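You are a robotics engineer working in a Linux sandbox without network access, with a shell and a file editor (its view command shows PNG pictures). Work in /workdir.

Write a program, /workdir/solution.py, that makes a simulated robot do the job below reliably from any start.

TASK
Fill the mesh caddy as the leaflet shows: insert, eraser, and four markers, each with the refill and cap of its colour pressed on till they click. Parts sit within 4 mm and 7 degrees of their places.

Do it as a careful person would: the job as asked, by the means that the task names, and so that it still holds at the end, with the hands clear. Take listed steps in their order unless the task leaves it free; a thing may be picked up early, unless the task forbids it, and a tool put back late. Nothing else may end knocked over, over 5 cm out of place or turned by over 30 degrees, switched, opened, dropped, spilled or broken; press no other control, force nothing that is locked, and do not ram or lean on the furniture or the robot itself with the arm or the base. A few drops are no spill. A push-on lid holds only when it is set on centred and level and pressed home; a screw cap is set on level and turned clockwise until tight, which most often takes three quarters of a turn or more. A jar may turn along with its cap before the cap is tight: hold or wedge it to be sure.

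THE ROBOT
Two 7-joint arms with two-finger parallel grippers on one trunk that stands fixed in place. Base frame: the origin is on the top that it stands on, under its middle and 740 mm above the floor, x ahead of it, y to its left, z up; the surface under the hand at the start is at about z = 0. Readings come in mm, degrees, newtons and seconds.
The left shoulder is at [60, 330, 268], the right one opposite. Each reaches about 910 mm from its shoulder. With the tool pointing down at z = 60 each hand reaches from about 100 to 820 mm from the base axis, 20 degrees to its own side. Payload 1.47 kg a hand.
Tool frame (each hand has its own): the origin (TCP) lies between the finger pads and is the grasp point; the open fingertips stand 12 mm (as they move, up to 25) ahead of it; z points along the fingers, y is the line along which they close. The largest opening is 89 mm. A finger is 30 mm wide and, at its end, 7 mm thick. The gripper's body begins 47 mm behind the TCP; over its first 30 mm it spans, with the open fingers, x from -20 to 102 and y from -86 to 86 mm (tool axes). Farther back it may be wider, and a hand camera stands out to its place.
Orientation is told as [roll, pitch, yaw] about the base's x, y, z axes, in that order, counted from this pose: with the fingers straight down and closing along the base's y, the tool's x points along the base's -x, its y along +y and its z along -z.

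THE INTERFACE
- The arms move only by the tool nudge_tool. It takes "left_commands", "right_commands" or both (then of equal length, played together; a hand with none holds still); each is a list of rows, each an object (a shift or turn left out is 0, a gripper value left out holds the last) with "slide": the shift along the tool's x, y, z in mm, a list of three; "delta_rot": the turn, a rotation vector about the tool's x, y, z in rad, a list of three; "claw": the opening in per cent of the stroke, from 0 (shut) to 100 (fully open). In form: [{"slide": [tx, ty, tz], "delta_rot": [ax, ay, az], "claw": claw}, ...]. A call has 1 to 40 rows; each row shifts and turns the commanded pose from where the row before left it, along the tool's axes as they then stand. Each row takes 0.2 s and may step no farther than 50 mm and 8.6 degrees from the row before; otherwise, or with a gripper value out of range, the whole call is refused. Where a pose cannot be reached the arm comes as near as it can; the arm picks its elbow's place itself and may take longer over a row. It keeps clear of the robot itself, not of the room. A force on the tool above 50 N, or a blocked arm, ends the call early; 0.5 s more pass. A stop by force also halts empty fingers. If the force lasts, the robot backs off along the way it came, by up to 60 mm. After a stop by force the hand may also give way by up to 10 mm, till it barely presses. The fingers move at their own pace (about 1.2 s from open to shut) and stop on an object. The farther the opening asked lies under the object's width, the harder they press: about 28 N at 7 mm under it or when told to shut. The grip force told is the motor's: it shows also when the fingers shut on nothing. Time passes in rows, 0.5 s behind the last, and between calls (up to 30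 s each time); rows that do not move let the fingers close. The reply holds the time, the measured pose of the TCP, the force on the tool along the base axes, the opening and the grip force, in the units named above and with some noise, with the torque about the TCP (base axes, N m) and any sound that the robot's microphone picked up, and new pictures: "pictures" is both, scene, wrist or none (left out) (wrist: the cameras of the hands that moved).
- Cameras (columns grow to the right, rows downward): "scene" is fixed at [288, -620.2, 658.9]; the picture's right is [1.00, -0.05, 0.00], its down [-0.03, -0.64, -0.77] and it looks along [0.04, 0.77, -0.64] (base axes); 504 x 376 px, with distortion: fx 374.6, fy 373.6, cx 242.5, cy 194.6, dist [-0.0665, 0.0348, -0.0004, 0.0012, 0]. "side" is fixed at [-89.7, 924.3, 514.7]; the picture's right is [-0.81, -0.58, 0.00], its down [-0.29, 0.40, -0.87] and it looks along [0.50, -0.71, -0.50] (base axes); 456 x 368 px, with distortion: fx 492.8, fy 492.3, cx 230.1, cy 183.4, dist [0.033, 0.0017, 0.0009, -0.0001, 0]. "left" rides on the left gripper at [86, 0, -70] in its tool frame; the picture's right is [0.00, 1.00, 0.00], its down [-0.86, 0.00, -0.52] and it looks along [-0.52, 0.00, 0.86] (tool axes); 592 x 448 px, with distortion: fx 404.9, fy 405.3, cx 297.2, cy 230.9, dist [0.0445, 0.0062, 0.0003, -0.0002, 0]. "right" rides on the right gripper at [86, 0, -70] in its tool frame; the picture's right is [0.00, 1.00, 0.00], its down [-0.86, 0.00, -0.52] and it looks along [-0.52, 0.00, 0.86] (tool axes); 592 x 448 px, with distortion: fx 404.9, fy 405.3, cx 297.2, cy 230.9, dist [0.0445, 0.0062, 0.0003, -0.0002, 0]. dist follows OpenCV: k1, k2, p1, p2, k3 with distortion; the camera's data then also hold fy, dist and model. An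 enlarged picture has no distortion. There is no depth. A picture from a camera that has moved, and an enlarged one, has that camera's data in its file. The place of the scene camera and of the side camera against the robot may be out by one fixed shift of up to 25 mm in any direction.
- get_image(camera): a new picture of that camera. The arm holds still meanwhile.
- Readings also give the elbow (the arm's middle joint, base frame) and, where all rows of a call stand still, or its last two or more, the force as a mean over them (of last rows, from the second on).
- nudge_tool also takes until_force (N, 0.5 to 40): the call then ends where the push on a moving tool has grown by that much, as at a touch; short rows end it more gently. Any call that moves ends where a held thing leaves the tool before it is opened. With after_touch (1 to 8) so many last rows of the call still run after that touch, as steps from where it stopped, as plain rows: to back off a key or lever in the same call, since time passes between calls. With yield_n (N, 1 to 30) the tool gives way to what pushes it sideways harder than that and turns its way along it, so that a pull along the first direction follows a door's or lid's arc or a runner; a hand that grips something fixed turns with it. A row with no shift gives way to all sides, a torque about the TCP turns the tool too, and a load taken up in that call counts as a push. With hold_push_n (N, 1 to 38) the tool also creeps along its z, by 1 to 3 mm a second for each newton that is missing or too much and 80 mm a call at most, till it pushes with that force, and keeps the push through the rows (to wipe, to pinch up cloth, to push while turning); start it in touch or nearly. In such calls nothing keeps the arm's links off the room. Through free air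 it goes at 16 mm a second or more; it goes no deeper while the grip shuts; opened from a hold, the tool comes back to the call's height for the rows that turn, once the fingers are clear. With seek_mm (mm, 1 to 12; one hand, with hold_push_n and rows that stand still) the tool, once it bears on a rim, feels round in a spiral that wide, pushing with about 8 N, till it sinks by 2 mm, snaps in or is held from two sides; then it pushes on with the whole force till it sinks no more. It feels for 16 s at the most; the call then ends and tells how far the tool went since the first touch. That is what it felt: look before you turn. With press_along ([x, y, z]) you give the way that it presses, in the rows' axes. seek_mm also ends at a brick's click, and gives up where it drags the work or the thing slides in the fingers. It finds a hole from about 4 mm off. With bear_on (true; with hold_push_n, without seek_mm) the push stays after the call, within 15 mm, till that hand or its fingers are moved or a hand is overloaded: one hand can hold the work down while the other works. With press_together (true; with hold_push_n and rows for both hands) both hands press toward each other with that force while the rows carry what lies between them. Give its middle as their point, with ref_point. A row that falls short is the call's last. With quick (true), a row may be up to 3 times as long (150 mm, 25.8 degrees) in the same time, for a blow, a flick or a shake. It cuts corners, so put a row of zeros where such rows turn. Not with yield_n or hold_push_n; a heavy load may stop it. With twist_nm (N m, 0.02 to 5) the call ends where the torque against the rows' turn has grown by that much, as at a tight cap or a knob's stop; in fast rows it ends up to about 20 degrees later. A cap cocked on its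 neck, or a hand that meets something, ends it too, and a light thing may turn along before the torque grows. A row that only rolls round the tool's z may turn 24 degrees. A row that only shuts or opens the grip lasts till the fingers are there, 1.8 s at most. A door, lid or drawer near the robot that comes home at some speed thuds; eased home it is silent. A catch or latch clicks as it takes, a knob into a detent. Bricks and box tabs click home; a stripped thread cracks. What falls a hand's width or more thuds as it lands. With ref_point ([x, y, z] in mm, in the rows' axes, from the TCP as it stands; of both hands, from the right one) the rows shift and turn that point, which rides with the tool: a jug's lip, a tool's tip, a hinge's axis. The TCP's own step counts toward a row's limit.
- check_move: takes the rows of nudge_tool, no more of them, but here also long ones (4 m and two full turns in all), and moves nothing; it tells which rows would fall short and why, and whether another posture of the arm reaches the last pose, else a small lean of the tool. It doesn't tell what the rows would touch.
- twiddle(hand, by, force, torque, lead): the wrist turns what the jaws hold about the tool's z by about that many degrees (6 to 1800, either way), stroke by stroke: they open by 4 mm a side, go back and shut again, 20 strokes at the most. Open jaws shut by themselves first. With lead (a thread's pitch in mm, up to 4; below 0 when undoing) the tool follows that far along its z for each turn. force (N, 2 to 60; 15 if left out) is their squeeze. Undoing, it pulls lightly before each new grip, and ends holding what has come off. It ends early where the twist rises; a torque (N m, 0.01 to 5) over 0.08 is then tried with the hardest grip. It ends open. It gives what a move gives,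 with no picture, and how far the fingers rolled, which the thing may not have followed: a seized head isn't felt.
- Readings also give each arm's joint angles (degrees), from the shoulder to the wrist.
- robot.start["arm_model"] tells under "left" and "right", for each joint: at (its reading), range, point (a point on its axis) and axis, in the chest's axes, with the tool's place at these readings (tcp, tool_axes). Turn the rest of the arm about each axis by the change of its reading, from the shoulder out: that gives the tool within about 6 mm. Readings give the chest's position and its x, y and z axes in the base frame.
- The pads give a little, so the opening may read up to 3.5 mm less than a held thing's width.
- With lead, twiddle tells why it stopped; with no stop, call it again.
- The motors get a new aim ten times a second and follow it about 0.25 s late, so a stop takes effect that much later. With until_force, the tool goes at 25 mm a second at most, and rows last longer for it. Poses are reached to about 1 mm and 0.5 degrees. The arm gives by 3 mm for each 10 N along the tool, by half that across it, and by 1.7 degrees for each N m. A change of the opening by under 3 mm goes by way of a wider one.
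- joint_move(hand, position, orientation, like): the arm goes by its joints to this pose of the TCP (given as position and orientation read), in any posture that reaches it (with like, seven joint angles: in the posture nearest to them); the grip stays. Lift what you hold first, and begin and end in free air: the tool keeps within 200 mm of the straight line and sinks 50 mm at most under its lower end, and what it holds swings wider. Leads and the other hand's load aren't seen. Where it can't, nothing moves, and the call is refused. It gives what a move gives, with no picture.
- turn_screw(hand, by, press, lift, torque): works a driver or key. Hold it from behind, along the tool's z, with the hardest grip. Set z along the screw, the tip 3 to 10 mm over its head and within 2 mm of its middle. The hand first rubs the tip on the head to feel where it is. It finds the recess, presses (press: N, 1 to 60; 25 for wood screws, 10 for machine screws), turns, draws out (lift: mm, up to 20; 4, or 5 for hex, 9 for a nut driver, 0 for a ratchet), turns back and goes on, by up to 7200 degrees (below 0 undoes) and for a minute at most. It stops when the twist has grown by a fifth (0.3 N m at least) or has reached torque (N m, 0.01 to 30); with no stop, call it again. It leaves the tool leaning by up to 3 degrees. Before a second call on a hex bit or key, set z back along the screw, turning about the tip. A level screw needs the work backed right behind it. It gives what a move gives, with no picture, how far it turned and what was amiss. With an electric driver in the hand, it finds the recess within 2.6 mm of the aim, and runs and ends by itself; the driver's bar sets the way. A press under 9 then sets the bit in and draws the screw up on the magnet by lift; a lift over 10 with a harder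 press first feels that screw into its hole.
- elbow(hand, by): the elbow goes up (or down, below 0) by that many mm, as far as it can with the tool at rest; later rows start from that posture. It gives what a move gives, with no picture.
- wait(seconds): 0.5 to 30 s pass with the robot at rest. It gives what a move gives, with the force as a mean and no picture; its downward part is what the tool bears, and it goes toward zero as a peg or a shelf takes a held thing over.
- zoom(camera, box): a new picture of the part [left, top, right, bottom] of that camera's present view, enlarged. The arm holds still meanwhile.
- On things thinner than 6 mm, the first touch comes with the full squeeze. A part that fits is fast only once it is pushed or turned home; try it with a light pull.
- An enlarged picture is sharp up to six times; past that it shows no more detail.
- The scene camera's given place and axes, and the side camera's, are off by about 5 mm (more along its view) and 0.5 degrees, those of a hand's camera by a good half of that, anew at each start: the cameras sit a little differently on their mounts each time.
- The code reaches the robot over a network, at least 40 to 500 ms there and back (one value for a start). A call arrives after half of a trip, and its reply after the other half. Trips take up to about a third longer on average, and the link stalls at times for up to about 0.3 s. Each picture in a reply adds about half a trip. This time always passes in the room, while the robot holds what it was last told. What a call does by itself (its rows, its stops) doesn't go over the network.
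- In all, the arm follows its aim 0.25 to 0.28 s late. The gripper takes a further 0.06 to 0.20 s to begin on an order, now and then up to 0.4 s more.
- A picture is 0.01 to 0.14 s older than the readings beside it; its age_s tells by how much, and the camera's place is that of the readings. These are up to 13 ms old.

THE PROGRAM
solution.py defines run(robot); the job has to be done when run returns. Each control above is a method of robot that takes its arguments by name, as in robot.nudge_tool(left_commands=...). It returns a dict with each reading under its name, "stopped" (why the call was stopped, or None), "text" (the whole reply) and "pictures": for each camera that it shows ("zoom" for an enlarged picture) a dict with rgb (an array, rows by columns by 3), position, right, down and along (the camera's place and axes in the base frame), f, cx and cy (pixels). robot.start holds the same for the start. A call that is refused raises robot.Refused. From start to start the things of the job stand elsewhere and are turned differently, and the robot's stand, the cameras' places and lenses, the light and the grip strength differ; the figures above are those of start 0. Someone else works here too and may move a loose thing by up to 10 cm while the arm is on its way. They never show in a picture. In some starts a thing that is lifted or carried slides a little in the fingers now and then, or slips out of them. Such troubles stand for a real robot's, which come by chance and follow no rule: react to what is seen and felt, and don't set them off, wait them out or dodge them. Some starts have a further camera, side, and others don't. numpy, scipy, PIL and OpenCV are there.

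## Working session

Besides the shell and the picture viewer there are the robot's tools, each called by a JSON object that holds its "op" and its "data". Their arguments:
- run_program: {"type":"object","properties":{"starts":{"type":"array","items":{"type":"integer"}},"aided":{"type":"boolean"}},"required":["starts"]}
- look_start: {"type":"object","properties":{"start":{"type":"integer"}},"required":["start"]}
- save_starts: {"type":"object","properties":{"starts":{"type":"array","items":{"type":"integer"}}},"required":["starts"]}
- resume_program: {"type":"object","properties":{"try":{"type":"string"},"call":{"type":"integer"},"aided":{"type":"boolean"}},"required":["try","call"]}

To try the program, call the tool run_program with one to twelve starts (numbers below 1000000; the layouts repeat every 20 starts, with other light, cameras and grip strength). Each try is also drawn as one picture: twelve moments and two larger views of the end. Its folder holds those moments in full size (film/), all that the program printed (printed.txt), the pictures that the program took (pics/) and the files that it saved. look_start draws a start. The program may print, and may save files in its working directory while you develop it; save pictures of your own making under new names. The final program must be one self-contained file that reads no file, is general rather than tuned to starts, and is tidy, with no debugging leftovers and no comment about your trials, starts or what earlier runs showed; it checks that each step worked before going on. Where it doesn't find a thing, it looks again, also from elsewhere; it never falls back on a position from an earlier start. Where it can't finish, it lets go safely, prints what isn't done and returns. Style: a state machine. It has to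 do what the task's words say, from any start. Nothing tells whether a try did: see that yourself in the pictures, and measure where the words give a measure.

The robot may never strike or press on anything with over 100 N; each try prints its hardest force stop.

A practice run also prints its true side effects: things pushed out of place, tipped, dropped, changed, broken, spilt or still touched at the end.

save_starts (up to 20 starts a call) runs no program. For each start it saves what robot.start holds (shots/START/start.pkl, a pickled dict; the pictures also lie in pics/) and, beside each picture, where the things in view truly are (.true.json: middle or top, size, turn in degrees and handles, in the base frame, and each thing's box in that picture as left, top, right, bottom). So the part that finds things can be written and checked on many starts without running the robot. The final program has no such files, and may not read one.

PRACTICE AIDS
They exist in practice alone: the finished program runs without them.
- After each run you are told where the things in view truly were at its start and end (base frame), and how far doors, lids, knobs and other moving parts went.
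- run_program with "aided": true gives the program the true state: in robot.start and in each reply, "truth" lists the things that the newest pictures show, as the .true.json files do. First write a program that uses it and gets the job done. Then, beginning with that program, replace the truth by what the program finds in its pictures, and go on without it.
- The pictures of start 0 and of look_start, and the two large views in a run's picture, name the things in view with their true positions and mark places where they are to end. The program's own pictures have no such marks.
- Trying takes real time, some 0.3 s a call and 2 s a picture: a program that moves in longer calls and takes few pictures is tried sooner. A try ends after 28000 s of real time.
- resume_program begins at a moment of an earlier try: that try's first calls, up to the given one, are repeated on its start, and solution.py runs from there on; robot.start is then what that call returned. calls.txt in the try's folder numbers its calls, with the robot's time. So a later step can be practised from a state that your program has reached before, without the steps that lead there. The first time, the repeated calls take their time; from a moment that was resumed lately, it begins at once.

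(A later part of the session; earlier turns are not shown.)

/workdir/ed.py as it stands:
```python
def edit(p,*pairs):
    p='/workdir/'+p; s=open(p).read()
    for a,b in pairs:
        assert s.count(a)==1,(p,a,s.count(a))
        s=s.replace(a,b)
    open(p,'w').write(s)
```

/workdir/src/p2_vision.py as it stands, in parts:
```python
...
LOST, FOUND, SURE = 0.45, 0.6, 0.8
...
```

```bash
cd /workdir && cat src/p4_desk.py
```

```text
# ---------------------------------------------------------------------- desk

# Rounds of camera places with the spots that they look at, for the left hand.
STATIONS = [
    [((330, 440, 440), (330, 440, 0)), ((360, 170, 440), (380, 170, 0)), ((270, 100, 430), (200, 100, 0))],
    [((230, 170, 400), (90, 170, 0)), ((240, 500, 400), (130, 470, 0))],
    [((350, 60, 440), (520, 60, 0)), ((420, 430, 440), (520, 430, 0)), ((330, 560, 440), (330, 660, 0))],
]
# What stands in for the things that have not been found yet.
UNSEEN = Thing('unseen', pose=frame([400, 0, 0]), pieces=[block(600, 1400, 0, 140)])
UNSEEN_LEAFLET = Thing('unseen', pose=frame([700, 0, 0]), pieces=[block(300, 1400, 0, 270)])


def camera_poses(position, spot, pan=0):
    """Tool poses that put the camera there, looking at or beside the spot, for each roll of the picture."""
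    first = along(position, unit(np.subtract(spot, position)), X)
    return np.array([first @ turn(Z, roll) for roll in range(0, 360, 15)]) @ turn(Y, pan) @ inverse(CAMERA_ON_TOOL)


class Desk:
    """The robot's hands and latest readings, and what is known of the things on the desk."""

    def __init__(self, robot):
        self.robot, self.readings, self.sounds = robot, robot.start, []
        self.hands = [Hand(self, side) for side in ('left', 'right')]
        self.leaflet, self.rack = Thing('leaflet', 'white'), Thing('rack', 'white')
        self.caddy, self.insert = Thing('caddy', 'black'), Thing('insert', 'black')
        self.eraser = Thing('eraser', 'yellow')
        self.barrels, self.refills, self.caps = (
            [Thing(kind, colour) for colour in COLOURS] for kind in ROUND)
        black, red, blue, green = self.refills
        # In the order of the search: each thing found helps to tell the later ones.
        self.things = [self.leaflet, self.caddy, self.insert, self.eraser, *self.caps, *self.barrels,
                       red, self.rack, green, blue, black]
        self.seats = {}         # what a thing sits in, and its pose there
        self.last_poses = {}    # where lost things were
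        self.doubtful = set()   # lying caps whose open end is not known yet
        self.views = []         # the pictures of the latest survey
        self.measured = False   # whether the caddy's pose is known exactly

    def call(self, control, **arguments):
        self.readings = getattr(self.robot, control)(**arguments)
        if self.readings.get('heard'):
            self.sounds.append(str(self.readings['heard']))
        return self.readings

    # What is known

    def known(self, ignore=None):
        return [thing for thing in self.things if thing.pose is not None and thing is not ignore]

    def unknown(self):
        loads = [hand.load for hand in self.hands]
        return [thing for thing in self.things
                if thing.pose is None and thing not in self.seats and thing not in loads]

    def missing(self):
        return [thing for thing in self.unknown() if thing not in (self.leaflet, self.rack)]

    def obstacles(self, ignore=None):
        return (self.known(ignore) + [UNSEEN] * bool(self.missing())
                + [UNSEEN_LEAFLET] * (self.leaflet.pose is None))

    def scenery(self, thing):
        """What may hide the thing or stand behind it in a picture."""
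        return [*self.known(thing), *MAST, *(hand.arm.column for hand in self.hands)]

    def riders(self, thing, pose=np.eye(4)):
        """Copies of all that sits in the thing, posed in its frame."""
        return [copy for rider, (base, seat) in self.seats.items() if base is thing
                for copy in (rider.at(pose @ seat), *self.riders(rider, pose @ seat))]

    def put(self, thing, pose):
        """Note a thing's pose, or None for one that is lost or taken; what sits in it goes along."""
        if pose is None and thing.pose is not None:
            self.last_poses[thing] = thing.pose
        if pose is not None and thing in self.seats:
            base = self.seats[thing][0]
            self.seats[thing] = base, inverse(base.pose) @ pose
        thing.pose = pose
        self.measured &= thing is not self.caddy
        for rider, (base, seat) in list(self.seats.items()):
            if base is thing:
                self.put(rider, None if pose is None else pose @ seat)

    def seat(self, thing, base, pose):
        self.seats[thing] = base, pose
        self.put(thing, None if base.pose is None else base.pose @ pose)

    def unseat(self, thing):
        self.seats.pop(thing, None)
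        self.put(thing, None)

    def free_poses(self, thing):
        """Poses like the thing's own on the most open parts of the desk, if it rests on the desk."""
        if apply(thing.pose, thing.vertices)[:, 2].min() > 2:
            return [thing.pose]
        spots = np.mgrid[240:421:20, -460:461:20, :1].reshape(3, -1).T
        room = clearance(self.scenery(thing), spots[:, None] + 20 * Z, 0, 140)
        poses = np.array([frame(spot) for spot in spots])
        best = distinct(thing, poses, room - 0.05 * np.abs(spots[:, 1]), 3, 100)
        here = frame(-thing.centre * [1, 1, 0]) @ thing.pose
        return [poses[i] @ turn(Z, yaw) @ here for i in best for yaw in (0, 45, -45, 90, -90, 135, -135, 180)]

    # Looking

    def absent(self, thing, view, seen=SEEN):
        """Whether the view ought to show the thing, or what sits in it, and does not."""
        expected = False
        for member in (thing, *(self.seats if thing is self.caddy else ())):
            match = confirm(member, view, self.scenery(member), 4 if view.hand.calibrated else 10)[1]
            if match.share > seen and match.support > LOST:
                return False
            expected |= match.share > seen
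        return expected

    def review(self, view):
        """Correct the poses of the loose things that the view shows; return those that are gone."""
        gone = []
        for thing in self.known(self.leaflet):
            if thing not in self.seats and unit(view.pose[:3, 3] - thing.centre)[2] > 0.4:
                others = self.scenery(thing)
                trial, match = follow(thing, view, others)
                if match.share <= SEEN or match.support <= LOST:
                    if self.absent(thing, view):
                        gone.append(thing)
                elif view.hand.calibrated and match.support > max(view.match(thing, others, 3).support + 0.2, FOUND):
                    self.put(thing, trial.pose)
        for thing in gone:
            self.put(thing, None)
        return gone

    def hints(self, thing):
        standing = [refill for refill in self.refills
                    if refill.pose is not None and refill.upright and refill not in self.seats]
        if thing is self.leaflet:
            return leaflet_poses()
        if thing is self.rack and standing:
            return rack_poses(standing[0])
        if thing.kind == 'refill' and self.rack.pose is not None:
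            return slot_poses(self.rack)
        if thing in self.last_poses and thing.kind not in ROUND:
            return poses_around(thing.at(self.last_poses[thing]), 112, 7, 42, 6)
        return ()

    def search(self, views, needed):
        for thing in 2 * self.unknown():
            if thing.pose is None:
                pose, quality = find(thing, views, self.scenery(thing), self.hints(thing), self.riders(thing))
                if quality > (FOUND if thing.colour == 'white' else needed):
                    self.put(thing, pose)
                    self.doubtful.discard(thing)
                    if thing.kind == 'cap' and not thing.upright:
                        self.doubtful.add(thing)

    def look(self, hand):
        """Look from where the hand is; it is a trouble if something has been moved."""
        view = hand.view()
        gone = self.review(view)
        if gone:
            self.search([view], SURE)
            raise Trouble(f'the {gone[0].name} is not where it was')
        return view

    def survey(self):
        """Look over the desk from above, and from further places as long as something is missing."""
        self.views = []
        for stations, needed in zip(STATIONS, (FOUND + 0.12, FOUND + 0.06, FOUND)):
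            for hand in sorted((hand for hand in self.hands if not hand.load), key=Hand.parked):
                hand.other.park()
                hand.open_to(FULL_OPENING)
                for position, spot in np.array(stations) * hand.mirror:
                    poses = camera_poses(position, spot)
                    with suppress(Trouble):
                        hand.visit(poses, 8 * np.abs(poses[:, 0, 1]))
                        self.views.append(hand.view())
                        self.review(self.views[-1])
            self.search(self.views, needed)
            if not self.unknown():
                return
        if self.missing():
            raise Trouble(f'the {self.missing()[0].name} is nowhere to be seen')

    def circle(self, hand, spot, sights, slopes, enlarged=1):
        """Views of a spot from differing sides; `sights` lists their distances and pans."""
        hand.other.park()
        hand.open_to(FULL_OPENING)
        views, rays = [], [Z] + [Z + slope * heading(yaw) for slope in slopes for yaw in range(0, 360, 45)]
        for distance, pan in sights:
            poses = np.vstack([camera_poses(spot + distance * unit(ray), spot, pan) for ray in rays])
            taken = np.array([view.tool for view in views]).reshape(-1, 1, 4, 4)
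            alike = (np.sum(taken[..., :3, :3] * poses[:, :3, :3], (-1, -2)) + 1) / 4
            hand.visit(poses, 25 * np.sum(alike ** 4, 0) + 10 * (1 + poses[:, 2, 2]), margin=35)
            views.append(self.look(hand) if hand.calibrated and enlarged == 1 else hand.view(enlarged))
        hand.withdraw()
        return views

    def calibrate(self, hand):
        """Find how the camera sits on the hand, from near and far views of the insert's holes."""
        views = self.circle(hand, self.insert.point(0, 0, INSERT_HEIGHT),
                            [(290, 19), (185, -10), (185, 10), (290, -19), (185, 0), (185, 0)], (0.35, 0.7))
        trial, others = self.insert.at(self.insert.pose), self.scenery(self.insert)
        fit([trial], views, others, [16, 10, 6, 4, 3, 3, 3], hand=hand)
        if min(view.match(trial, others, 2.5).support for view in views) < FOUND:
            hand.mount = np.eye(4)
            self.put(self.caddy if self.insert in self.seats else self.insert, None)
            raise Trouble(f'the views of the {hand.side} camera do not agree')
        hand.calibrated = True
        for view in self.views:
            if view.hand is hand:
                self.review(view)
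        if self.caddy.pose is not None:
            self.put(self.insert, trial.pose)

    def measure_caddy(self, hand):
        """Find exactly where the caddy is; a big load will hide it from the camera."""
        views = self.circle(hand, self.caddy.centre, 3 * [(280, 0)], (0.25,))
        if self.refine(self.caddy, views, NEARLY_STILL, AROUND) < FOUND:
            self.put(self.caddy, None)
            raise Trouble('the caddy is not where it was')
        for rider in list(self.seats):
            self.refine(rider, views, SEATED)
        self.measured = True

    def examine(self, hand, cap):
        """Tell the closed end of a lying cap from the open one by its bevel."""
        views = self.circle(hand, cap.centre, 3 * [(200, 0)], (0.25, 0.5), enlarged=3)
        others, ways = self.scenery(cap), [cap.pose, cap.pose @ frame(CAP_HEIGHT * Z) @ turn(X, 180)]
        trials = [[cap.at(pose) for _ in views] for pose in ways]
        for copies in trials:
            for trial, view in zip(copies, views):
                fit([trial], [view], others, view.reaches(trial, 5), LYING_STILL)
        supports = [np.mean([view.match(trial, others, 1.2).support for trial, view in zip(copies, views)])
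                    for copies in trials]
        if max(supports) < LOST:
            self.put(cap, None)
            raise Trouble(f'the {cap.name} is not where it was')
        self.put(cap, ways[np.argmax(supports)])
        self.doubtful.remove(cap)

    def refine(self, thing, views, spread, offsets=()):
        """Fit a thing closely to the views, also from offset poses; return how well they bear it out."""
        others, tries = self.scenery(thing), []
        for offset in (np.eye(4), *offsets):
            trial = thing.at(thing.pose @ offset)
            fit([trial], views, others, views[-1].reaches(trial, 1.5 * spread[0]), spread)
            supports, shares = np.transpose([view.match(trial, others) for view in views])
            handicap = 0.004 * min(np.linalg.norm(offset[:3, 3]), 10)
            tries.append((supports @ shares / max(shares.sum(), 0.25) - handicap, trial.pose))
        quality, pose = max(tries, key=lambda result: result[0])
        if quality > FOUND:
            self.put(thing, pose)
        return quality

    def refine_hold(self, view):
        """See how the load sits in the fingers now: it may have slid or swung."""
        load, held, others = view.load, view.load.pose, self.scenery(None)
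        pivot = view.tool @ frame((fingertip(view.hand.opening) - 10) * Z)

        def fitted(pose, spread):
            load.pose = pose
            fit([load], [view], others, view.reaches(load, 4), spread, pivot)
            return view.match(load, others, 3).support, load.pose

        def change(pose):
            return np.linalg.norm(apply(pose - held, load.vertices), axis=1).max()

        support, pose = fitted(held, GRIPPED)
        if support < FOUND or change(pose) > 2:
            slides = np.mgrid[-15:16:3, :1, -9:22:3, :1, -40:41:4, :1].reshape(6, -1).T
            poses = pivot @ np.array([twist(slide) for slide in slides]) @ inverse(pivot) @ held
            starts = [held, *poses[distinct(load, poses, likeness(view, load, poses), 6, 4)]]
            tries = [(support, pose), *(fitted(start, SLIDING) for start in starts)]
            support, pose = max(tries, key=lambda result: result[0] - 0.01 * change(result[1]))
        load.pose = pose if support > LOST else held
        view.hand.hold = inverse(view.tool) @ load.pose
```

```bash
cd /workdir && cat src/p5_job.py
```

```text
# ----------------------------------------------------------------------- job

# width: between the pads. upright, lying: where along the part the pads take it, as a
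# height and its growth with the tool's lean. entry: how far over its seat it first meets
# what takes it. inside: how far over its seat it is surely in. drops: how far over its
# seat it may be let go to keep the fingers clear. play: the step of a search for the hole.
Handling = namedtuple('Handling', 'width upright lying entry inside drops play')
HANDLING = {
    'insert': Handling(46, (38, 15), None, 40, 28, (2, 4, 6, 10), 0.8),
    'barrel': Handling(20.5, (62, 11), (54, 30), 52, 38, (0, 4, 10, 20), 2),
    'refill': Handling(16.4, (67.7, 5), (76, 0), 66, 54, (0, 10, 25), 1.3),
    'cap': Handling(22.2, (25, 0), (12, 21), 38, 12, (0,), 1.5),
    'eraser': Handling(50, (18, 10), None, 20, 16, (), 1.5),
}
CLICKING = ('refill', 'cap')
FINGER_ROOM, COLUMN_ROOM, LIFT, HOVER = 10, 40, 45, 6
HARDEST_PUSH = 20
TOLERANCE = np.array([4, 4, 3, 5, 5, 5])
MOST_SETBACKS = 8
# Where to try next after meeting a rim, in steps of the play along the tool's x and y.
SEARCH = [(0, 0), (0, 0), (1, 0), (-1, 0), (0, 1), (0, -1), (2, 0), (-2, 0), (1, 1), (-1, -1), (1, -1), (-1, 1)]

Step = namedtuple('Step', 'part base seat')


def spins(part):
    """The turns about its axis that leave a part looking the same."""
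    return np.array([turn(Z, angle) for angle in range(0, 360, 15 if part.kind in ROUND else 180)])


def gripper_around(part):
    """The spheres of the gripper, both shut on the part and opened from it."""
    width = HANDLING[part.kind].width
    return np.vstack([gripper_spheres(width)[:-BODY_SPHERES], gripper_spheres(width + FINGER_ROOM)])


def grasps(part):
    """The ways to take a part, cheapest first: a cost, the tool's pose on it, and its spins.

    The tool leans in the plane of the pads; a lean below 0 brings the camera lower.
    """
    handling = HANDLING[part.kind]
    tool = TOOL_DOWN @ frame(-fingertip(handling.width) * Z)
    if part.upright:
        for cost, lean in ((0, 0), (2, -15), (4, 15), (5, -30), (9, 30), (10, -45), (16, 45), (18, -60)):
            height = np.dot(handling.upright, [1, abs(np.sin(np.radians(lean)))])
            yield cost, frame(height * Z) @ turn(Y, lean) @ tool, spins(part)
    elif handling.lying:
        for cost, lean in ((0, -40), (1, -50), (2, -30), (3, -60), (6, -75), (10, -90), (16, 90), (16, 75)):
            side = np.sign(lean)
            corner = [-side * (handling.width / 2 - 1.5), 0,
                      np.dot(handling.lying, [1, abs(np.sin(np.radians(lean)))])]
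            spin = inverse(part.pose) @ along(part.pose[:3, 3], part.axis, side * Z)
            yield cost, frame(corner) @ turn(Y, lean) @ tool @ frame(-side * PAD_HALF_WIDTH * X), spin[None]


def landings(step):
    """The poses, in the frame of its base, in which a part may be let go, with their costs."""
    if step.part.kind != 'eraser':
        return [(3 * drop, frame(drop * Z) @ step.seat) for drop in HANDLING[step.part.kind].drops]
    # The gripper has to lean away from the markers: the outer edge is set down first.
    edge = frame(-step.part.size[1] / 2 * Y)
    return [(roll - 16, step.seat @ frame(Y) @ edge @ turn(X, roll) @ inverse(edge))
            for roll in (16, 19, 22, 26)]


class Job:
    """The state machine: each state is a method that returns the next state."""

    def __init__(self, robot):
        desk = self.desk = Desk(robot)
        self.stages = [
            [Step(desk.insert, desk.caddy, frame([0, COMPARTMENT_Y, CADDY_FLOOR]))],
            [Step(barrel, desk.insert, frame(x * X)) for barrel, x in zip(desk.barrels, HOLES)],
            [Step(refill, barrel, frame((BARREL_LENGTH - REFILL_COLLAR) * Z))
             for refill, barrel in zip(desk.refills, desk.barrels)],
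            [Step(cap, barrel, frame(BARREL_SHOULDER * Z)) for cap, barrel in zip(desk.caps, desk.barrels)],
            [Step(desk.eraser, desk.caddy, frame([0, TRAY_Y, CADDY_FLOOR]))],
        ]
        self.steps = {step.part: step for stage in self.stages for step in stage}
        self.done = set()
        self.setbacks = 0       # since the last step was done
        self.step = self.hand = self.plans = None
        self.planned = None     # the part's pose for which the plans were made
        self.grasp = None       # the tool's pose in the frame of the part to be taken
        self.aside = None       # where the part is to be laid for a better grasp, if it has to be
        self.landing = None     # the part's pose in the frame of its base when it is let go
        self.misses = 0         # how often the part has met a rim
        self.unchecked = False  # whether the part has left the fingers and not been seen since

    def run(self):
        state = self.begin
        while state:
            try:
                state = state()
            except (Trouble, self.desk.robot.Refused) as trouble:
                print(f'Setback: {trouble}.')
                self.setbacks += 1
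                state = self.recover if self.setbacks <= MOST_SETBACKS else self.give_up

    # Plans

    def plan_taking(self, hand, part, grasp, turns):
        gripper, load = gripper_around(part), part.spheres(inverse(grasp))
        works = part.pose @ turns @ grasp
        paths = [paths_to(works, LIFT * Z, np.vstack([gripper, load]), slant) for slant in (0, 1.2)]
        return hand.plan(np.vstack(paths), np.repeat([0., 3], len(works)), gripper,
                         None if self.needs_pressing(part) else load, part)

    def paths_to_seat(self, step, hold, poses):
        """The tool's paths for poses of the part in the frame of its base."""
        rise = HANDLING[step.part.kind].entry + HOVER - (poses[:, 2, 3] - step.seat[2, 3]).clip(0, 25)
        works = step.base.pose @ poses @ inverse(hold)
        return paths_to(works, np.outer(rise, step.base.axis), step.part.spheres(hold))

    def plan_seating(self, hand, step, hold):
        costs, poses = zip(*landings(step))
        turns = spins(step.part)
        paths = self.paths_to_seat(step, hold, np.vstack([pose @ turns for pose in poses]))
        return hand.plan(paths, np.repeat(costs, len(turns)), gripper_around(step.part),
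                         step.part.spheres(hold), step.part)

    def plan_putting(self, hand, part, hold, pose):
        turns, drops = spins(part), np.array([0, 4, 10])
        works = np.vstack([frame(drop * Z) @ pose @ turns @ inverse(hold) for drop in drops])
        gripper, load = gripper_around(part), part.spheres(hold)
        return hand.plan(paths_to(works, LIFT * Z, np.vstack([gripper, load])),
                         np.repeat(5. * drops, len(turns)), gripper, load, part)

    def best_way(self, step, aside=None):
        """The hand and the plans for taking the part so that it can be seated or laid aside, or None."""
        best, least = None, np.inf
        for hand in sorted(self.desk.hands, key=lambda hand: -step.part.centre[1] * hand.mirror[1]):
            for cost, grasp, turns in grasps(step.part):
                cost += 0.02 * np.linalg.norm(step.part.centre - hand.arm.shoulder)
                taking = cost + 20 < least and self.plan_taking(hand, step.part, grasp, turns)
                if taking and cost + taking[0].cost + 10 < least:
                    if self.needs_pressing(step.part):
                        onward = taking
                    elif aside is None:
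                        onward = self.plan_seating(hand, step, inverse(grasp))
                    else:
                        onward = self.plan_putting(hand, step.part, inverse(grasp), aside)
                    if onward and cost + taking[0].cost + onward[0].cost < least:
                        best, least = (hand, taking, aside), cost + taking[0].cost + onward[0].cost
        return best

    def way_round(self, step):
        """A way to lay the part aside where it can then be taken and seated, or None."""
        part, pose = step.part, step.part.pose
        for aside in self.desk.free_poses(part):
            part.pose = aside
            onward = self.best_way(step)
            part.pose = pose
            way = onward and self.best_way(step, aside)
            if way:
                return way
        return None

    def place(self, thing):
        """Where a thing belongs, going by the caddy's pose alone."""
        step = self.steps.get(thing)
        return self.place(step.base) @ step.seat if step else thing.pose

    def open_steps(self):
        """What is left of the first unfinished stage, the seats that are hardest to reach first."""
        for stage in self.stages:
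            steps = [step for step in stage if step.part not in self.done]
            if steps:
                side = sum(step.part.centre[1] for step in steps)
                shoulder = self.desk.hands[int(side < 0)].arm.shoulder
                return sorted(steps, key=lambda step: -np.linalg.norm(self.place(step.part)[:3, 3] - shoulder))
        return []

    # Checks

    def holds_part(self):
        return abs(self.hand.opening - HANDLING[self.step.part.kind].width) < 4.5

    def check_grip(self):
        if not self.holds_part():
            raise Trouble(f'the {self.step.part.name} is not in the fingers')

    def needs_pressing(self, part):
        """Whether a marker's part stands in its seat already, though not home."""
        return part in self.desk.seats and part.kind in ROUND

    def clicked(self):
        return any(word in sound for sound in self.desk.sounds for word in ('snap', 'click'))

    def height_over_seat(self):
        seat = self.step.base.pose @ self.step.seat
        return (self.hand.pose @ self.hand.hold - seat)[:3, 3] @ self.step.base.axis

    def come_down(self, pose):
        if not self.hand.slide(pose, 5, guard=5):
            raise Trouble(f'the {self.hand.side} hand met something on its way down')

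    def assume_seated(self):
        """A part that has left the fingers is first looked for in its seat."""
        self.hand.load, self.unchecked = None, True
        self.desk.seat(*self.step)

    def let_go(self):
        """Lower the part until it touches something, and leave it there."""
        hand = self.hand
        high = hand.aim
        with suppress(Trouble):
            hand.slide(frame(-high[2, 3] * Z) @ high, 5, guard=3)
        hand.open_to(hand.opening + FINGER_ROOM)
        hand.load = None
        hand.slide(high)

    # States

    def begin(self):
        for hand in self.desk.hands:
            hand.rise(290)
        return self.survey

    def survey(self):
        self.desk.survey()
        return self.resume()

    def choose(self):
        """Pick the next part, the hand for it and the way to take it."""
        if self.desk.missing():
            return self.survey
        if self.unchecked:
            return self.revisit
        steps = self.open_steps()
        if not steps:
            return self.finish
        for self.step in steps:
            if self.step.part in self.desk.doubtful:
                return self.examine
        for planner, self.step in product((self.best_way, self.way_round), steps):
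            way = planner(self.step)
            if way:
                (self.hand, self.plans, self.aside), self.planned = way, self.step.part.pose
                if self.uncalibrated():
                    return self.calibrate
                return self.approach if self.desk.measured and self.step.base is not self.desk.caddy else self.measure
        raise Trouble(f'there is no way to take and seat the {steps[0].part.name}')

    def uncalibrated(self):
        """The hands whose cameras have to be calibrated now, while the insert's holes are free."""
        return [hand for hand in self.desk.hands
                if not hand.calibrated and (hand is self.hand or self.desk.insert in self.done)]

    def calibrate(self):
        for hand in self.uncalibrated():
            self.desk.calibrate(hand)
        return self.choose

    def examine(self):
        cap = self.step.part
        self.hand = max(self.desk.hands, key=lambda hand: cap.centre[1] * hand.mirror[1])
        self.desk.examine(self.hand, cap)
        return self.choose

    def measure(self):
        self.desk.measure_caddy(self.hand)
        return self.approach

    def approach(self):
        """Come down to just over the part and see exactly where it is."""
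        hand, part = self.hand, self.step.part
        hand.other.park()
        hand.travel(self.plans)
        hand.open_to(HANDLING[part.kind].width + FINGER_ROOM)
        planned, path = self.planned, hand.path
        views = [self.desk.look(hand)]
        self.come_down((part.pose @ inverse(planned) @ path)[1])
        views.append(self.desk.look(hand))
        # Seen in part, the insert may have been taken for one hole further on.
        offsets = [frame(side * HOLE_PITCH * X) for side in (-1, 1)] if part.kind == 'insert' else AROUND
        if self.desk.refine(part, views, NEARLY_STILL, offsets) < FOUND:
            self.desk.unseat(part)
            raise Trouble(f'the {part.name} is not where it was')
        self.grasp = inverse(planned) @ path[-1]
        hand.path = part.pose @ inverse(planned) @ path
        if np.isinf(hand.crowding(hand.path[None], gripper_around(part), ignore=part, margin=0)[0]):
            raise Trouble(f'there is too little room around the {part.name}')
        return self.grip

    def grip(self):
        hand, part = self.hand, self.step.part
        work = hand.path[-1]
        self.come_down(work + 0.2 * (hand.path[1] - work))
        hand.settle(fingertip(hand.opening) * Z[None])
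        if not hand.slide(work, 2, guard=4) and hand.pose[2, 3] - work[2, 3] > 3:
            raise Trouble(f'the fingers met something at the {part.name}')
        hand.open_to(0)
        self.check_grip()
        # The pads centre and align the part; only the error in their plane remains.
        error = untwist(inverse(hand.pose) @ work) * [1, 0, 1, 0, 1, 0]
        hand.load, hand.hold = part, twist(error) @ inverse(self.grasp)
        in_seat = self.needs_pressing(part)
        self.desk.unseat(part)
        self.misses = 0
        self.desk.sounds.clear()
        return self.press if in_seat else self.lift

    def lift(self):
        """Raise the part; one that lies at the foot of the arm is first drawn away from it."""
        hand, column = self.hand, self.hand.arm.column
        part = hand.load.at(hand.aim @ hand.hold)
        spheres = part.spheres(frame(30 * Z) @ part.pose)
        lack = COLUMN_ROOM - clearance([column], spheres[:, :3], spheres[:, 3])
        if lack > 0:
            shift = frame(lack * unit((part.centre - column.centre) * [1, 1, 0]))
            hand.slide(frame(2 * Z) @ shift @ hand.aim, 4)
            hand.path = shift @ hand.path
        hand.withdraw()
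        self.check_grip()
        return self.carry if self.aside is None else self.put_down

    def carry(self):
        hand, step = self.hand, self.step
        hand.other.park()
        hand.travel(self.plan_seating(hand, step, hand.hold))
        self.check_grip()
        self.landing = inverse(step.base.pose) @ hand.path[-1] @ hand.hold
        self.sight()
        self.come_down(hand.path[1] + 0.5 * (hand.path[0] - hand.path[1]))
        self.sight()
        self.come_down(hand.path[1])
        return self.align

    def sight(self):
        """See how the part sits in the fingers and where its base is, and lay the path anew."""
        hand, step = self.hand, self.step
        view = self.desk.look(hand)
        self.check_grip()
        self.desk.refine_hold(view)
        if self.desk.absent(self.desk.caddy, view, seen=0.2):
            self.desk.put(self.desk.caddy, None)
            raise Trouble('the caddy is not where it was')
        if step.base is not self.desk.caddy:
            self.desk.refine(step.base, [view], SEATED, AROUND)
        paths = self.paths_to_seat(step, hand.hold, self.landing[None])
        if np.isinf(hand.crowding(paths, gripper_around(step.part), margin=-1)[0]):
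            raise Trouble(f'there is too little room to seat the {step.part.name} as it is held')
        hand.path = paths[0]

    def align(self):
        """Bring the part exactly over its seat."""
        hand, part = self.hand, self.step.part
        self.sight()
        sideways = unit(hand.aim[:3, 1] * [1, 1, 0])
        offset = np.dot(SEARCH[self.misses], [np.cross(sideways, Z), sideways])
        hand.path = frame(HANDLING[part.kind].play * offset) @ hand.path
        hand.slide(hand.path[1], 5)
        ends = np.outer([-1, 1], [0 if part.kind in ROUND else part.size[0] / 2, 0, 0])
        hand.settle(apply(hand.hold, ends))
        return self.lower

    def lower(self):
        """Feel the part into its seat."""
        hand, part = self.hand, self.step.part
        handling, (_, near, work) = HANDLING[part.kind], hand.path
        way = work - near
        inside = near + way * min((handling.entry + HOVER - handling.inside) / np.linalg.norm(way), 1)
        if hand.slide(inside, 1, guard=3):
            hand.slide(work, 2 if part.kind in ROUND else 1, guard=3)
        self.check_grip()
        if hand.aim[2, 3] > inside[2, 3] + 2:
            hand.slide(near, 5)
            self.misses += 1
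            if self.misses == len(SEARCH):
                self.misses, self.desk.measured = 0, False
                raise Trouble(f'the {part.name} does not go into the {self.step.base.name}')
            return self.align
        reaches_seat = self.landing[2, 3] < self.step.seat[2, 3] + 1
        return self.press if part.kind in CLICKING and reaches_seat else self.release

    def press(self):
        """Push the part down by small steps, and straight, until it clicks."""
        hand, down = self.hand, -self.step.base.axis
        for _ in range(25):
            if self.clicked() or -hand.read('ft_force') @ down > HARDEST_PUSH or self.height_over_seat() < -5:
                break
            drift = (hand.aim - hand.pose)[:3, 3]
            hand.slide(frame(down) @ hand.aim, lead=0.7 * (drift - down * (drift @ down)))
        hand.slide(frame(down * (down @ (hand.pose - hand.aim)[:3, 3])) @ hand.aim, 2)
        return self.centre if self.clicked() and self.desk.measured else self.release

    def centre(self):
        """Carry the marker back to the middle of its place: pressing shifts it in its hole."""
        hand, step = self.hand, self.step
        error = (self.place(step.part) - hand.aim @ hand.hold)[:3, 3] * [1, 1, 0]
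        hand.slide(frame(np.clip(error, -3, 3) + Z) @ hand.aim, 2)
        hand.settle(hand.hold[None, :3, 3], 0.6)
        self.desk.put(step.base, self.place(step.base))
        return self.release

    def release(self):
        hand, step = self.hand, self.step
        hand.open_to(HANDLING[step.part.kind].width + FINGER_ROOM)
        self.assume_seated()
        hand.slide(frame(LIFT * step.base.axis) @ hand.aim, 5)
        return self.inspect

    def inspect(self):
        view = self.desk.look(self.hand)
        self.hand.withdraw()
        return self.judge([view])

    def revisit(self):
        return self.judge(self.desk.circle(self.hand, self.step.part.centre, 2 * [(240, 0)], (0.6,)))

    def judge(self, views):
        """See whether the part sits as it should."""
        step, part = self.step, self.step.part
        self.unchecked = False
        caught = [frame(5 * Z), frame(10 * Z), inverse(step.seat) @ landings(step)[0][1]]
        if self.desk.refine(part, views, JUST_SEATED, caught) < FOUND and not self.clicked():
            self.desk.unseat(part)
            raise Trouble(f'the {part.name} is not in the {step.base.name}')
        error = untwist(inverse(step.seat) @ self.desk.seats[part][1])
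        if not (self.clicked() if part.kind in CLICKING else np.all(np.abs(error) < TOLERANCE)):
            raise Trouble(f'the {part.name} is not home in the {step.base.name}')
        self.desk.seat(part, step.base, step.seat)
        self.done.add(part)
        self.setbacks = 0
        return self.choose

    def recover(self):
        """Get clear of the work and find out what the setback has left behind."""
        hand = self.hand
        if hand:
            if hand.load and not self.holds_part():
                self.assume_seated()
            if not hand.load and len(hand.path):
                hand.open_to(HANDLING[self.step.part.kind].width + FINGER_ROOM)
            hand.withdraw()
        return self.survey if self.desk.missing() else self.resume()

    def resume(self):
        """After a setback a part is tried again as it is held, unless it hides a caddy to be measured."""
        if not (self.hand and self.hand.load):
            return self.choose
        located = self.desk.measured or self.step.base is not self.desk.caddy
        return self.carry if located and self.aside is None and self.setbacks % 3 else self.put_down

    def put_down(self):
        """Lay the part aside as it lay before, so that it can be taken anew."""
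        hand, part = self.hand, self.step.part
        spots = self.desk.free_poses(part.at(self.desk.last_poses[part]))
        hand.other.park()
        for spot in spots if self.aside is None else [self.aside, *spots]:
            plans = self.plan_putting(hand, part, hand.hold, spot)
            if plans:
                break
        hand.travel(plans)
        self.come_down(hand.path[1])
        hand.settle(hand.hold[None, :3, 3])
        hand.slide(hand.path[2], 2, guard=3)
        hand.open_to(HANDLING[part.kind].width + FINGER_ROOM)
        hand.load = None
        self.desk.put(part, spot)
        hand.withdraw()
        return self.choose

    def finish(self):
        for hand in self.desk.hands:
            hand.park()
        print('The caddy is filled.')

    def give_up(self):
        """Let go of any part as gently as can be, and get the hands clear."""
        self.desk.things = [thing for thing in self.desk.things if thing not in self.desk.missing()]
        for action in (self.put_down, self.let_go):
            if self.hand and self.hand.load:
                with suppress(Trouble, self.desk.robot.Refused):
                    action()
        for hand in self.desk.hands:
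            with suppress(Trouble, self.desk.robot.Refused):
                hand.park()
        print(f'Not done: {", ".join(part.name for part in self.steps if part not in self.done)}.')


def run(robot):
    Job(robot).run()
```

```bash
cd /workdir && cat t14.py && cat t13.py && cat mock.py | head -150 && cat src/x_log.py src/x_snap.py
```

```text
exec(open('/workdir/dev.py').read())
for d in sorted(glob.glob('/workdir/runs/02[024]_start*')):
    R=pickle.load(open(d+'/views.pkl','rb')); T={}
    for r in R: T.update(r['truth'])
    p=R[-1]['things'].get('leaflet'); t=true_thing('leaflet',T['leaflet'])
    e=None if p is None else np.abs(apply(inverse(t.pose)@p,t.vertices[-96:])-t.vertices[-96:]).max(0).round()
    if e is None or e.max()>10 or 'rack' not in R[-1]['things']: print(d[-11:],e,'rack' in R[-1]['things'])
"""t13.py PART(0|1): search from scratch on the first survey round of all logged runs"""
exec(open('/workdir/dev.py').read())
runs=[d.split('/')[-1] for r in sys.argv[2:] for d in sorted(glob.glob(f'/workdir/runs/{r}_start*'))][int(sys.argv[1])::2]
tot=0; Q=[]; _find=find
def find(t,*a):
    p,q=_find(t,*a); Q.append((round(float(q),2),t.name,run_)); return p,q
for run_ in runs:
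    V=logged(run_); L=open(f'/workdir/runs/{run_}/log.txt').read(); n=int(L.split('search ')[1].split()[0]); views=[V[k] for k in range(1,n+1)]
    start,snaps,_=pickle.load(open(f'/workdir/runs/{run_}/snaps.pkl','rb')); r=FR(); r.start={**start,**snaps[0]['readings']}; d=Desk(r)
    T={}
    for v in views: T.update(v.true)
    t0=time.time(); d.search(views,FOUND); tot+=time.time()-t0
    bad=[]
    for t in d.things:
        if t.pose is None: bad.append(t.name+(' MISSING' if t.name in T else ' unseen'))
        elif t.name in T and t.kind!='leaflet' and (np.linalg.norm(t.centre-T[t.name].centre)>12 or (t.kind=='barrel' and angle_between(t.axis,T[t.name].axis)>20)): bad.append(f'{t.name} WRONG {np.linalg.norm(t.centre-T[t.name].centre):.0f}')
    if bad: print(run_,bad,flush=True)
print(sorted(Q)[:14]); print(len(runs),'runs',round(tot/len(runs),1),'s each')
"""mock.py LAYOUT [event ...]: kinematic stand-in for the robot, to find Python errors and logic loops.
event = state:part:what[:n]  what = movepart|movecaddy|moverack|drop|dropin|slide|vanish ; fires at the n-th entry"""
exec(open('/workdir/dev.py').read())
PAINT={'black':(25,25,28),'red':(190,30,35),'green':(30,120,60),'blue':(35,45,170),'yellow':(225,185,40),'white':(235,235,235)}
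class Mock:
    class Refused(Exception): pass
    def __init__(m,s):
        st,_=survey(s); T=truth(s); m.rng=np.random.default_rng(s); m.clock=0
        r=FR(); r.start=st; m.job=Job(r); m.d=m.job.desk
        for t in m.d.things: t.pose=true_thing(t.name,T[t.name]).pose
        m.steps={x.part:x for g in m.job.stages for x in g}
        m.H={h.side:h for h in m.d.hands}; m.q={k:h.posture for k,h in m.H.items()}
        m.cmd={k:h.arm.forward(m.q[k][None])[0][0] for k,h in m.H.items()}; m.w={k:88.8 for k in m.H}; m.held={k:None for k in m.H}; m.clicked=set()
        m.start={**st,**m.reply()}; m.calls=0
    def reply(m,stopped=None,heard=None,text=''):
        r=dict(clock=m.clock,stopped=stopped,heard=heard,text=text); m.calls=getattr(m,'calls',0)+1
        for k,T in m.cmd.items():
            r.update({k+'_position':T[:3,3].tolist(),k+'_orientation':Rotation.from_matrix((T@TOOL_DOWN)[:3,:3]).as_euler('xyz',degrees=True).tolist(),
                      k+'_width':m.w[k],k+'_joint angles':m.q[k].tolist(),k+'_ft_force':[0,0,0]})
        return r
    def wait(m,seconds): return m.reply()
    def check_move(m,**k): return m.reply()
    def go(m,k,T,q):
        q,ok=m.H[k].arm.solve(T[None],np.array([q],float),12)
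        if not ok[0]: return False
        m.q[k],m.cmd[k]=q[0],T
        if m.held[k]: m.held[k][0].pose=T@m.held[k][1]
        return True
    def joint_move(m,hand,position,orientation,like):
        if not m.go(hand,frame(position,Rotation.from_euler('xyz',orientation,degrees=True).as_matrix())@TOOL_DOWN,like): raise m.Refused('no way')
        return m.reply()
    def off(m,t):
        x=m.steps[t]
        if x.base.pose is None: return np.array([99.,99,0])
        return (inverse(x.base.pose@x.seat)@t.pose)[:3,3]
    def fall(m,t,scatter=False):
        o=m.off(t); x=m.steps[t]
        if np.hypot(*o[:2])<5 and not scatter:
            high=t.kind in CLICKING and t not in m.clicked
            m.d.seat(t,x.base,x.seat@frame((6 if t.kind=='cap' else 1)*high*Z)); return
        R=resting_poses(t); ax=2 if t.kind in ROUND else 0; c=t.centre*[1,1,0]
        P=R[m.rng.integers(1,len(R))] if scatter else R[np.argmax(R[:,:3,ax]@t.pose[:3,ax])]
        for i in range(300):
            t.pose=frame(c-t.at(P).centre*[1,1,0]+m.rng.normal(0,i,3)*[1,1,0])@P
            sp=t.spheres(t.pose)
            if not scatter or clearance(m.d.scenery(t),sp[:,:3],sp[:,3])>15: break
    def nudge_tool(m,left_commands=None,right_commands=None,until_force=None):
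        k='left' if left_commands else 'right'; heard=None
        assert 1<=len(left_commands or right_commands)<=40
        for row in left_commands or right_commands:
            sl,ro=np.array(row.get('slide',[0,0,0.])),np.array(row.get('delta_rot',[0,0,0.]))
            assert np.linalg.norm(sl)<=50 and np.linalg.norm(ro)<0.15
            before=m.cmd[k]
            if not m.go(k,m.cmd[k]@twist(np.r_[sl,np.degrees(ro)]),m.q[k]): return m.reply(text='out of reach')
            down=m.cmd[k][2,3]<before[2,3]-1e-6
            if m.held[k]:
                t=m.held[k][0]; o=m.off(t); aligned=np.hypot(*o[:2])<(5 if t.kind=='eraser' else 2.5)
                if t.kind in CLICKING and aligned and o[2]<0.3 and t not in m.clicked and not until_force: m.clicked.add(t); heard='snap'
                pts=apply(t.pose,t.vertices[::3]); hit=pts[:,2].min()<0 or (aligned and o[2]<(1 if t.kind in CLICKING else 0))
                hit|=not aligned and any(x.distance(pts).min()<-1 for x in m.d.known(t) if x.kind!='rack')
                if hit and until_force and down: return m.reply(stopped='force')
            if 'claw' in row:
                w=row['claw']*.888
                if m.held[k] and w>m.w[k]: t=m.held[k][0]; m.held[k]=None; m.fall(t)
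                elif not m.held[k] and w<m.w[k]:
                    for t in reversed(sorted(m.steps,key=lambda t:(t.kind=='cap',t.kind=='refill',t.kind=='barrel'))):
                        W=HANDLING[t.kind].width
                        if t.pose is not None and w<W<m.w[k] and t.distance(apply(m.cmd[k],np.array([[x,0,fingertip(W)-z] for x in (-14,0,14) for z in (1,10,20)]))).min()<-3:
                            m.d.seats.pop(t,None); m.held[k]=(t,inverse(m.cmd[k])@t.pose); w=W; break
                if not m.held[k] or w==HANDLING[m.held[k][0].kind].width: m.w[k]=w
        return m.reply(heard=heard)
    def zoom(m,camera,box):
        k=592/(box[2]-box[0]); P=m.cmd[camera]@CAMERA_ON_TOOL; f=405*k
        img=np.full((448,592,3),135.); zb=np.full((448,592),np.inf)
        for t in (*m.d.known(),*m.d.scenery(None)[-4:],fingers(m.cmd[camera],m.w[camera])):
            for pc in t.pieces:
                L=apply(inverse(P)@t.pose,pc.vertices)
                if L[:,2].max()<5: continue
                px=L[:,:2]/np.maximum(L[:,2:],5)*f+[295.5,223.5]; a=np.clip(px.min(0)-2,0,[592,448]).astype(int); b=np.clip(px.max(0)+2,0,[592,448]).astype(int)
                if (b<=a).any(): continue
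                v,u=np.mgrid[a[1]:b[1],a[0]:b[0]]; rays=unit(np.c_[(u.ravel()-295.5)/f,(v.ravel()-223.5)/f,np.ones(u.size)])@P[:3,:3].T
                dep=pc.entry((P[:3,3]-t.pose[:3,3])@t.pose[:3,:3],rays@t.pose[:3,:3]).reshape(u.shape); near=dep<zb[v,u]
                hull=cv2.fillConvexPoly(np.zeros(u.shape,np.uint8),cv2.convexHull(((px-a)*16).astype(np.int32)),1,cv2.LINE_8,4)
                if L[:,2].min()>5: near&=hull>0
                col=PAINT.get(t.colour,(150,150,150)) if pc.tinted else {'insert':(150,155,165),'eraser':(30,30,30),'leaflet':(170,170,170),'rack':(160,160,160)}.get(t.kind,(215,215,215))
                zb[v[near],u[near]]=dep[near]; img[v[near],u[near]]=col
        img=cv2.GaussianBlur(img,(0,0),.6)+m.rng.normal(0,2,img.shape)
        return dict(text='',pictures=dict(zoom=dict(rgb=img.clip(0,255).astype(np.uint8),position=P[:3,3],right=P[:3,0],down=P[:3,1],along=P[:3,2],f=f,cx=295.5,cy=223.5)))
    def event(m,what,name):
        t=next(x for x in m.d.things if x.name==name); k=next((k for k in m.held if m.held[k]),None)
        if what.startswith('move'):
            t={'movecaddy':m.d.caddy,'moverack':m.d.rack}.get(what,t); p=t.pose
            group=[t]+[r for r in m.d.refills if t is m.d.rack and r not in m.d.seats and t.distance(r.point(0,0,5))<0]
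            for i in range(500):
                M=frame(t.centre+m.rng.uniform(30,95)*heading(m.rng.uniform(0,360)))@turn(Z,m.rng.uniform(-25,25))@frame(-t.centre); sp=t.spheres(M@p)
                if clearance([x for x in m.d.scenery(t) if x not in m.d.seats and x not in group],sp[:,:3],sp[:,3])>15: break
            for x in group: m.d.put(x,M@x.pose)
        elif k and what=='slide':
            pv=frame(10*Z); m.held[k]=(t,pv@twist([1,0,4,0,5,0])@inverse(pv)@m.held[k][1]); t.pose=m.cmd[k]@m.held[k][1]
        elif k:
            m.held[k]=None; m.w[k]=0.
            if what=='vanish': t.pose=None
            else: m.fall(t,what=='drop')
if __name__=='__main__':
    m=Mock(int(sys.argv[1])); events=[e.replace('-',' ').split(':') for e in sys.argv[2:]]; seen={}; trace=[]; t0=time.time()
    def wrap(name):
        f=getattr(Job,name)
        def g(self):
            part=self.step.part.name if self.step else ''; n=seen[name,part]=seen.get((name,part),0)+1
            for e in events:
                if e[0]==name and part.endswith(e[1]) and len(e)<5 and n==int((e+[1])[3]): m.event(e[2],part); print(' EVENT',e,part); e+=[1,1]
            if name in ('survey','revisit','put_down','give_up','measure'): print('  ',name,part,f'{time.time()-t0:.0f}s',flush=True)
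            return f(self)
        setattr(Job,name,g)
    for n in 'survey choose calibrate approach examine measure put_down grip lift carry align lower press release inspect revisit recover give_up'.split(): wrap(n)
    import faulthandler; faulthandler.dump_traceback_later(400,exit=True)
    run(m)
    print(sys.argv[1:],f'{time.time()-t0:.0f}s',m.calls,'calls; not seated:',[t.name for t in m.steps if t not in m.d.seats or (t.kind in CLICKING and t not in m.clicked)])


# ---- dev logging (never in the final file)
import sys, time, pickle, traceback
_moves = []; _snaps = []; _RESUME = None
def _plain(r): return {k: v for k, v in r.items() if k not in ('pictures', 'text', 'truth', 'arm_model')}
_L = open('log.txt', 'w'); _truth = {}; _views = []; _T0 = time.time()
_NAMES = {'mesh caddy': 'caddy', 'pen insert': 'insert', 'board eraser': 'eraser', 'refill rack': 'rack'}
def _short(n): return _NAMES.get(n, n.replace(' marker', ' ').replace(' pen', ' ').replace('  ', ' '))
def log(*a): print(*a, file=_L, flush=True)
def _r(v, n=1): return str(np.round(np.asarray(v, float), n).tolist()).replace(' ', '')
def _err(th):
    t = _truth.get(th.name)
    if t is None or th.pose is None: return ''
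    e = th.centre - t['centre']
    if th.kind in ROUND: extra = f"tilt {angle_between(th.axis, Z):.1f}/{t['tilt']}"
    else: extra = f"yaw {(np.degrees(np.arctan2(th.pose[1,0], th.pose[0,0])) - t['yaw'] + 90) % 180 - 90:.1f} tilt {t['tilt']}"
    return f'ERR{_r(e)} {extra}'
class _Robot:
    def __init__(s, robot): s._r = robot; s.n = 0; s.start = robot.start; s.Refused = robot.Refused; s.pic = 0; s.last = robot.start
    def __getattr__(s, name):
        def f(**k):
            before = s.last
            try: r = getattr(s._r, name)(**k)
            except s.Refused as e:
                log('    REFUSED', name, str(e)[:60], _r(k.get('position', 0), 0), _r(k.get('like', 0), 0))
                if name == 'joint_move': _moves.append((s.n, k, _plain(before), None))
                raise
            s.n += 1
            if 'left_position' in r: s.last = r
            if name == 'joint_move':
                _moves.append((s.n, k, _plain(before), _plain(r))); q = np.array(r[k['hand'] + '_joint angles']); way = np.abs(q - before[k['hand'] + '_joint angles']).max()
                if np.abs(q - k['like']).max() > 12 or r['clock'] - before['clock'] > 3 + way / 25: log(f"    #{s.n} ODD joint_move {r['clock'] - before['clock']:.1f}s from {_r(before[k['hand'] + '_joint angles'], 0)} like {_r(k['like'], 0)} got {_r(q, 0)}")
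            if name == 'zoom':
                _truth.clear(); _truth.update({_short(t['name']): t for t in r.get('truth') or []}); s.pic += 1
            if r.get('stopped') or r.get('heard'): log(f'    #{s.n} {name} t={r.get("clock")} stopped={str(r.get("stopped"))[:110]} heard={r.get("heard")}')
            if 'would fall short' in r['text'] or 'out of reach' in r['text']: log('    TEXT', r['text'][-300:].replace('\n', ' '))
            return r
        return f
def _wrap(cls, name, after):
    f = getattr(cls, name)
    def g(self, *a, **k):
        r = f(self, *a, **k); after(self, r, *a, **k); return r
    setattr(cls, name, g)
def _save(hand, view, *a):
    d = hand.desk
    _views.append(dict(n=d.robot.pic, call=d.robot.n, side=hand.side, reported=view.reported, mount=hand.mount, opening=hand.opening, focal=view.focal, centre=view.centre,
                       hold=hand.hold if hand.load else None, load=hand.load and hand.load.name, things={t.name: t.pose for t in d.known()}, truth=dict(_truth),
                       png=cv2.imencode('.png', np.clip(view.rgb * 120, 0, 255).astype(np.uint8))[1]))
_wrap(Hand, 'view', _save)
_wrap(Desk, 'refine', lambda s, m, th, v, sp, *a: log(f'    v{s.robot.pic} refine {th.name} [{m:.2f},{v[-1].outline(th, s.scenery(th)).share if th.pose is not None else 0:.2f}] {_r(th.centre) if th.pose is not None else None} {_err(th)}'))
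_f = Desk.refine_hold
def _rh(s, view):
    h0 = view.hand.hold; e0 = _err(view.load); p0 = view.load.pose; _f(s, view); r = np.linalg.norm(apply(view.load.pose - p0, view.load.vertices), axis=1).max()
    log(f'    v{s.robot.pic} hold {r:.2f} change {_r(untwist(view.hand.hold @ inverse(h0))[[0, 2, 4]])} before {e0} after {_err(view.load)}' + (' SLID' if r > 3 else ''))
Desk.refine_hold = _rh
_wrap(Desk, 'calibrate', lambda s, r, h: log(f'    mount {h.side} {_r(untwist(h.mount), 2)} {_err(s.insert)}'))
_wrap(Desk, 'search', lambda s, r, v, n: log('    search', len(v), 'unknown', [t.name for t in s.unknown()]))
_wrap(Desk, 'review', lambda s, r, v: r and log(f'    v{s.robot.pic} gone', [t.name for t in r]))
_wrap(Hand, 'settle', lambda s, r, p, *a: log(f'    settle {_r((apply(s.aim, p) - apply(s.pose, p))[0])}'))
_put = Desk.put
def _lp(s, th, pose):
    if pose is not None and th.pose is not None and th not in s.seats and sys._getframe(1).f_code.co_name == 'review':
        e0 = _err(th); _put(s, th, pose); log(f'    v{s.robot.pic} review moved {th.name} {e0} -> {_err(th)}')
    else: _put(s, th, pose)
Desk.put = _lp
def _state(name):
    f = getattr(Job, name)
    def g(self):
        h = self.hand; d = self.desk
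        info = f"{self.step.part.name} {h.side} w={h.opening} F={_r(h.read('ft_force'))}" if h else ''
        if name in ('lower', 'press', 'release') and h.load: info += f' over={self.height_over_seat():.1f} misses={self.misses}'
        if name in ('lift', 'align') and h.load: a = h.hold[:3, 2]; info += f' lean={np.degrees(np.arctan2(a[0], -a[2])):.0f}'
        log(f"#{d.robot.n} t={d.readings['clock']} r={time.time() - _T0:.0f} {name} {info}")
        with suppress(ValueError): _snaps.append(_snapshot(self, name))
        try: return f(self)
        except Trouble as e: log('  TROUBLE', e); raise
    setattr(Job, name, g)
for _n in ('survey', 'choose', 'calibrate', 'approach', 'examine', 'measure', 'put_down', 'grip', 'lift', 'carry', 'align', 'lower', 'press', 'centre', 'release', 'inspect', 'revisit', 'recover', 'finish', 'give_up'):
    if hasattr(Job, _n): _state(_n)
def run(robot):
    r = _Robot(robot)
    try:
        if _RESUME:
            import base64, zlib
            start, snap = pickle.loads(zlib.decompress(base64.b64decode(_RESUME)))
            r.start = {**robot.start, **snap['readings'], **start, 'pictures': {k: {'rgb': np.zeros(v)} for k, v in start['shapes'].items()}}; r.n = snap['call']; r.last = r.start
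            job = Job(r); _restore(job, snap); job.begin = getattr(job, snap['state']); job.run()
        else: Job(r).run()
    except Exception: log(traceback.format_exc()); print('CRASH', traceback.format_exc()[-400:])
    pickle.dump(_views, open('views.pkl', 'wb'))
    start = {k: r.start[k] for k in ('arm_model', 'chest position', 'chest axes')}; start['shapes'] = {k: v['rgb'].shape for k, v in r.start['pictures'].items()}
    pickle.dump((start, _snaps, _moves), open('snaps.pkl', 'wb'))


# ---- dev snapshots (never in the final file)
def _enc(v, d):
    if isinstance(v, Thing): return ('T', d.things.index(v))
    if isinstance(v, Hand): return ('H', d.hands.index(v))
    if isinstance(v, tuple) and hasattr(v, '_fields'): return ('N', type(v).__name__, [_enc(x, d) for x in v])
    if isinstance(v, dict): return ('D', [(_enc(a, d), _enc(b, d)) for a, b in v.items()])
    if isinstance(v, (list, tuple, set)): return ('L', type(v).__name__, [_enc(x, d) for x in v])
    if isinstance(v, np.ndarray): return ('A', v.tolist())
    return ('V', v.item() if isinstance(v, np.generic) else v)
def _dec(v, d):
    k = v[0]
    if k == 'T': return d.things[v[1]]
    if k == 'H': return d.hands[v[1]]
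    if k == 'N': return globals()[v[1]](*[_dec(x, d) for x in v[2]])
    if k == 'D': return {_dec(a, d): _dec(b, d) for a, b in v[1]}
    if k == 'L': return {'list': list, 'tuple': tuple, 'set': set}[v[1]](_dec(x, d) for x in v[2])
    return np.array(v[1]) if k == 'A' else v[1]
def _snapshot(job, state):
    d = job.desk; pick = lambda o, skip: {k: _enc(v, d) for k, v in vars(o).items() if k not in skip and not callable(v)}
    return dict(state=state, call=d.robot.n, readings={k: v for k, v in d.readings.items() if k not in ('pictures', 'text', 'truth', 'arm_model')},
                job=pick(job, ('desk', 'stages')), desk=pick(d, ('robot', 'readings', 'views')), poses=[_enc(t.pose, d) for t in d.things],
                hands=[pick(h, ('desk', 'arm', 'random')) for h in d.hands])
def _restore(job, snap):
    d = job.desk
    for o, part in ((job, snap['job']), (d, snap['desk']), *zip(d.hands, snap['hands'])):
        for k, v in part.items(): setattr(o, k, _dec(v, d))
    for t, p in zip(d.things, snap['poses']): t.pose = _dec(p, d)
    d.readings = {**d.readings, **snap['readings']}
```

```bash
cd /workdir && python3 - <<'E'
from ed import edit
edit('src/p4_desk.py',("if quality > (FOUND if thing.colour == 'white' else needed):","if quality > (FOUND if thing is self.rack else needed):"))
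E
export OMP_NUM_THREADS=1
(python3 mock.py 3 > /tmp/m1.txt 2>&1 &  python3 mock.py 6 carry:insert:drop grip:eraser:movepart > /tmp/m2.txt 2>&1; wait); tail -20 /tmp/m1.txt /tmp/m2.txt
```

```text
tail: option used in invalid context -- 2
```

```bash
cd /workdir && cat /tmp/m1.txt /tmp/m2.txt
```

```text
   survey  0s
   measure insert 18s
   measure eraser 104s
The caddy is filled.
['3'] 112s 484 calls; not seated: []
   survey  0s
   measure insert 15s
 EVENT ['carry', 'insert', 'drop'] insert
Setback: the insert is not in the fingers.
   revisit insert 18s
Setback: the insert is not in the caddy.
   survey insert 19s
   measure insert 24s
   measure eraser 110s
 EVENT ['grip', 'eraser', 'movepart'] eraser
Setback: the eraser is not in the caddy.
   survey eraser 119s
   measure eraser 138s
Setback: there is too little room around the eraser.
Setback: there is no way to take and seat the eraser.
Setback: there is no way to take and seat the eraser.
Setback: there is no way to take and seat the eraser.
Setback: there is no way to take and seat the eraser.
Setback: there is no way to take and seat the eraser.
Setback: there is no way to take and seat the eraser.
Setback: there is no way to take and seat the eraser.
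   give_up eraser 372s
Not done: eraser.
['6', 'carry:insert:drop', 'grip:eraser:movepart'] 372s 580 calls; not seated: ['eraser']
```

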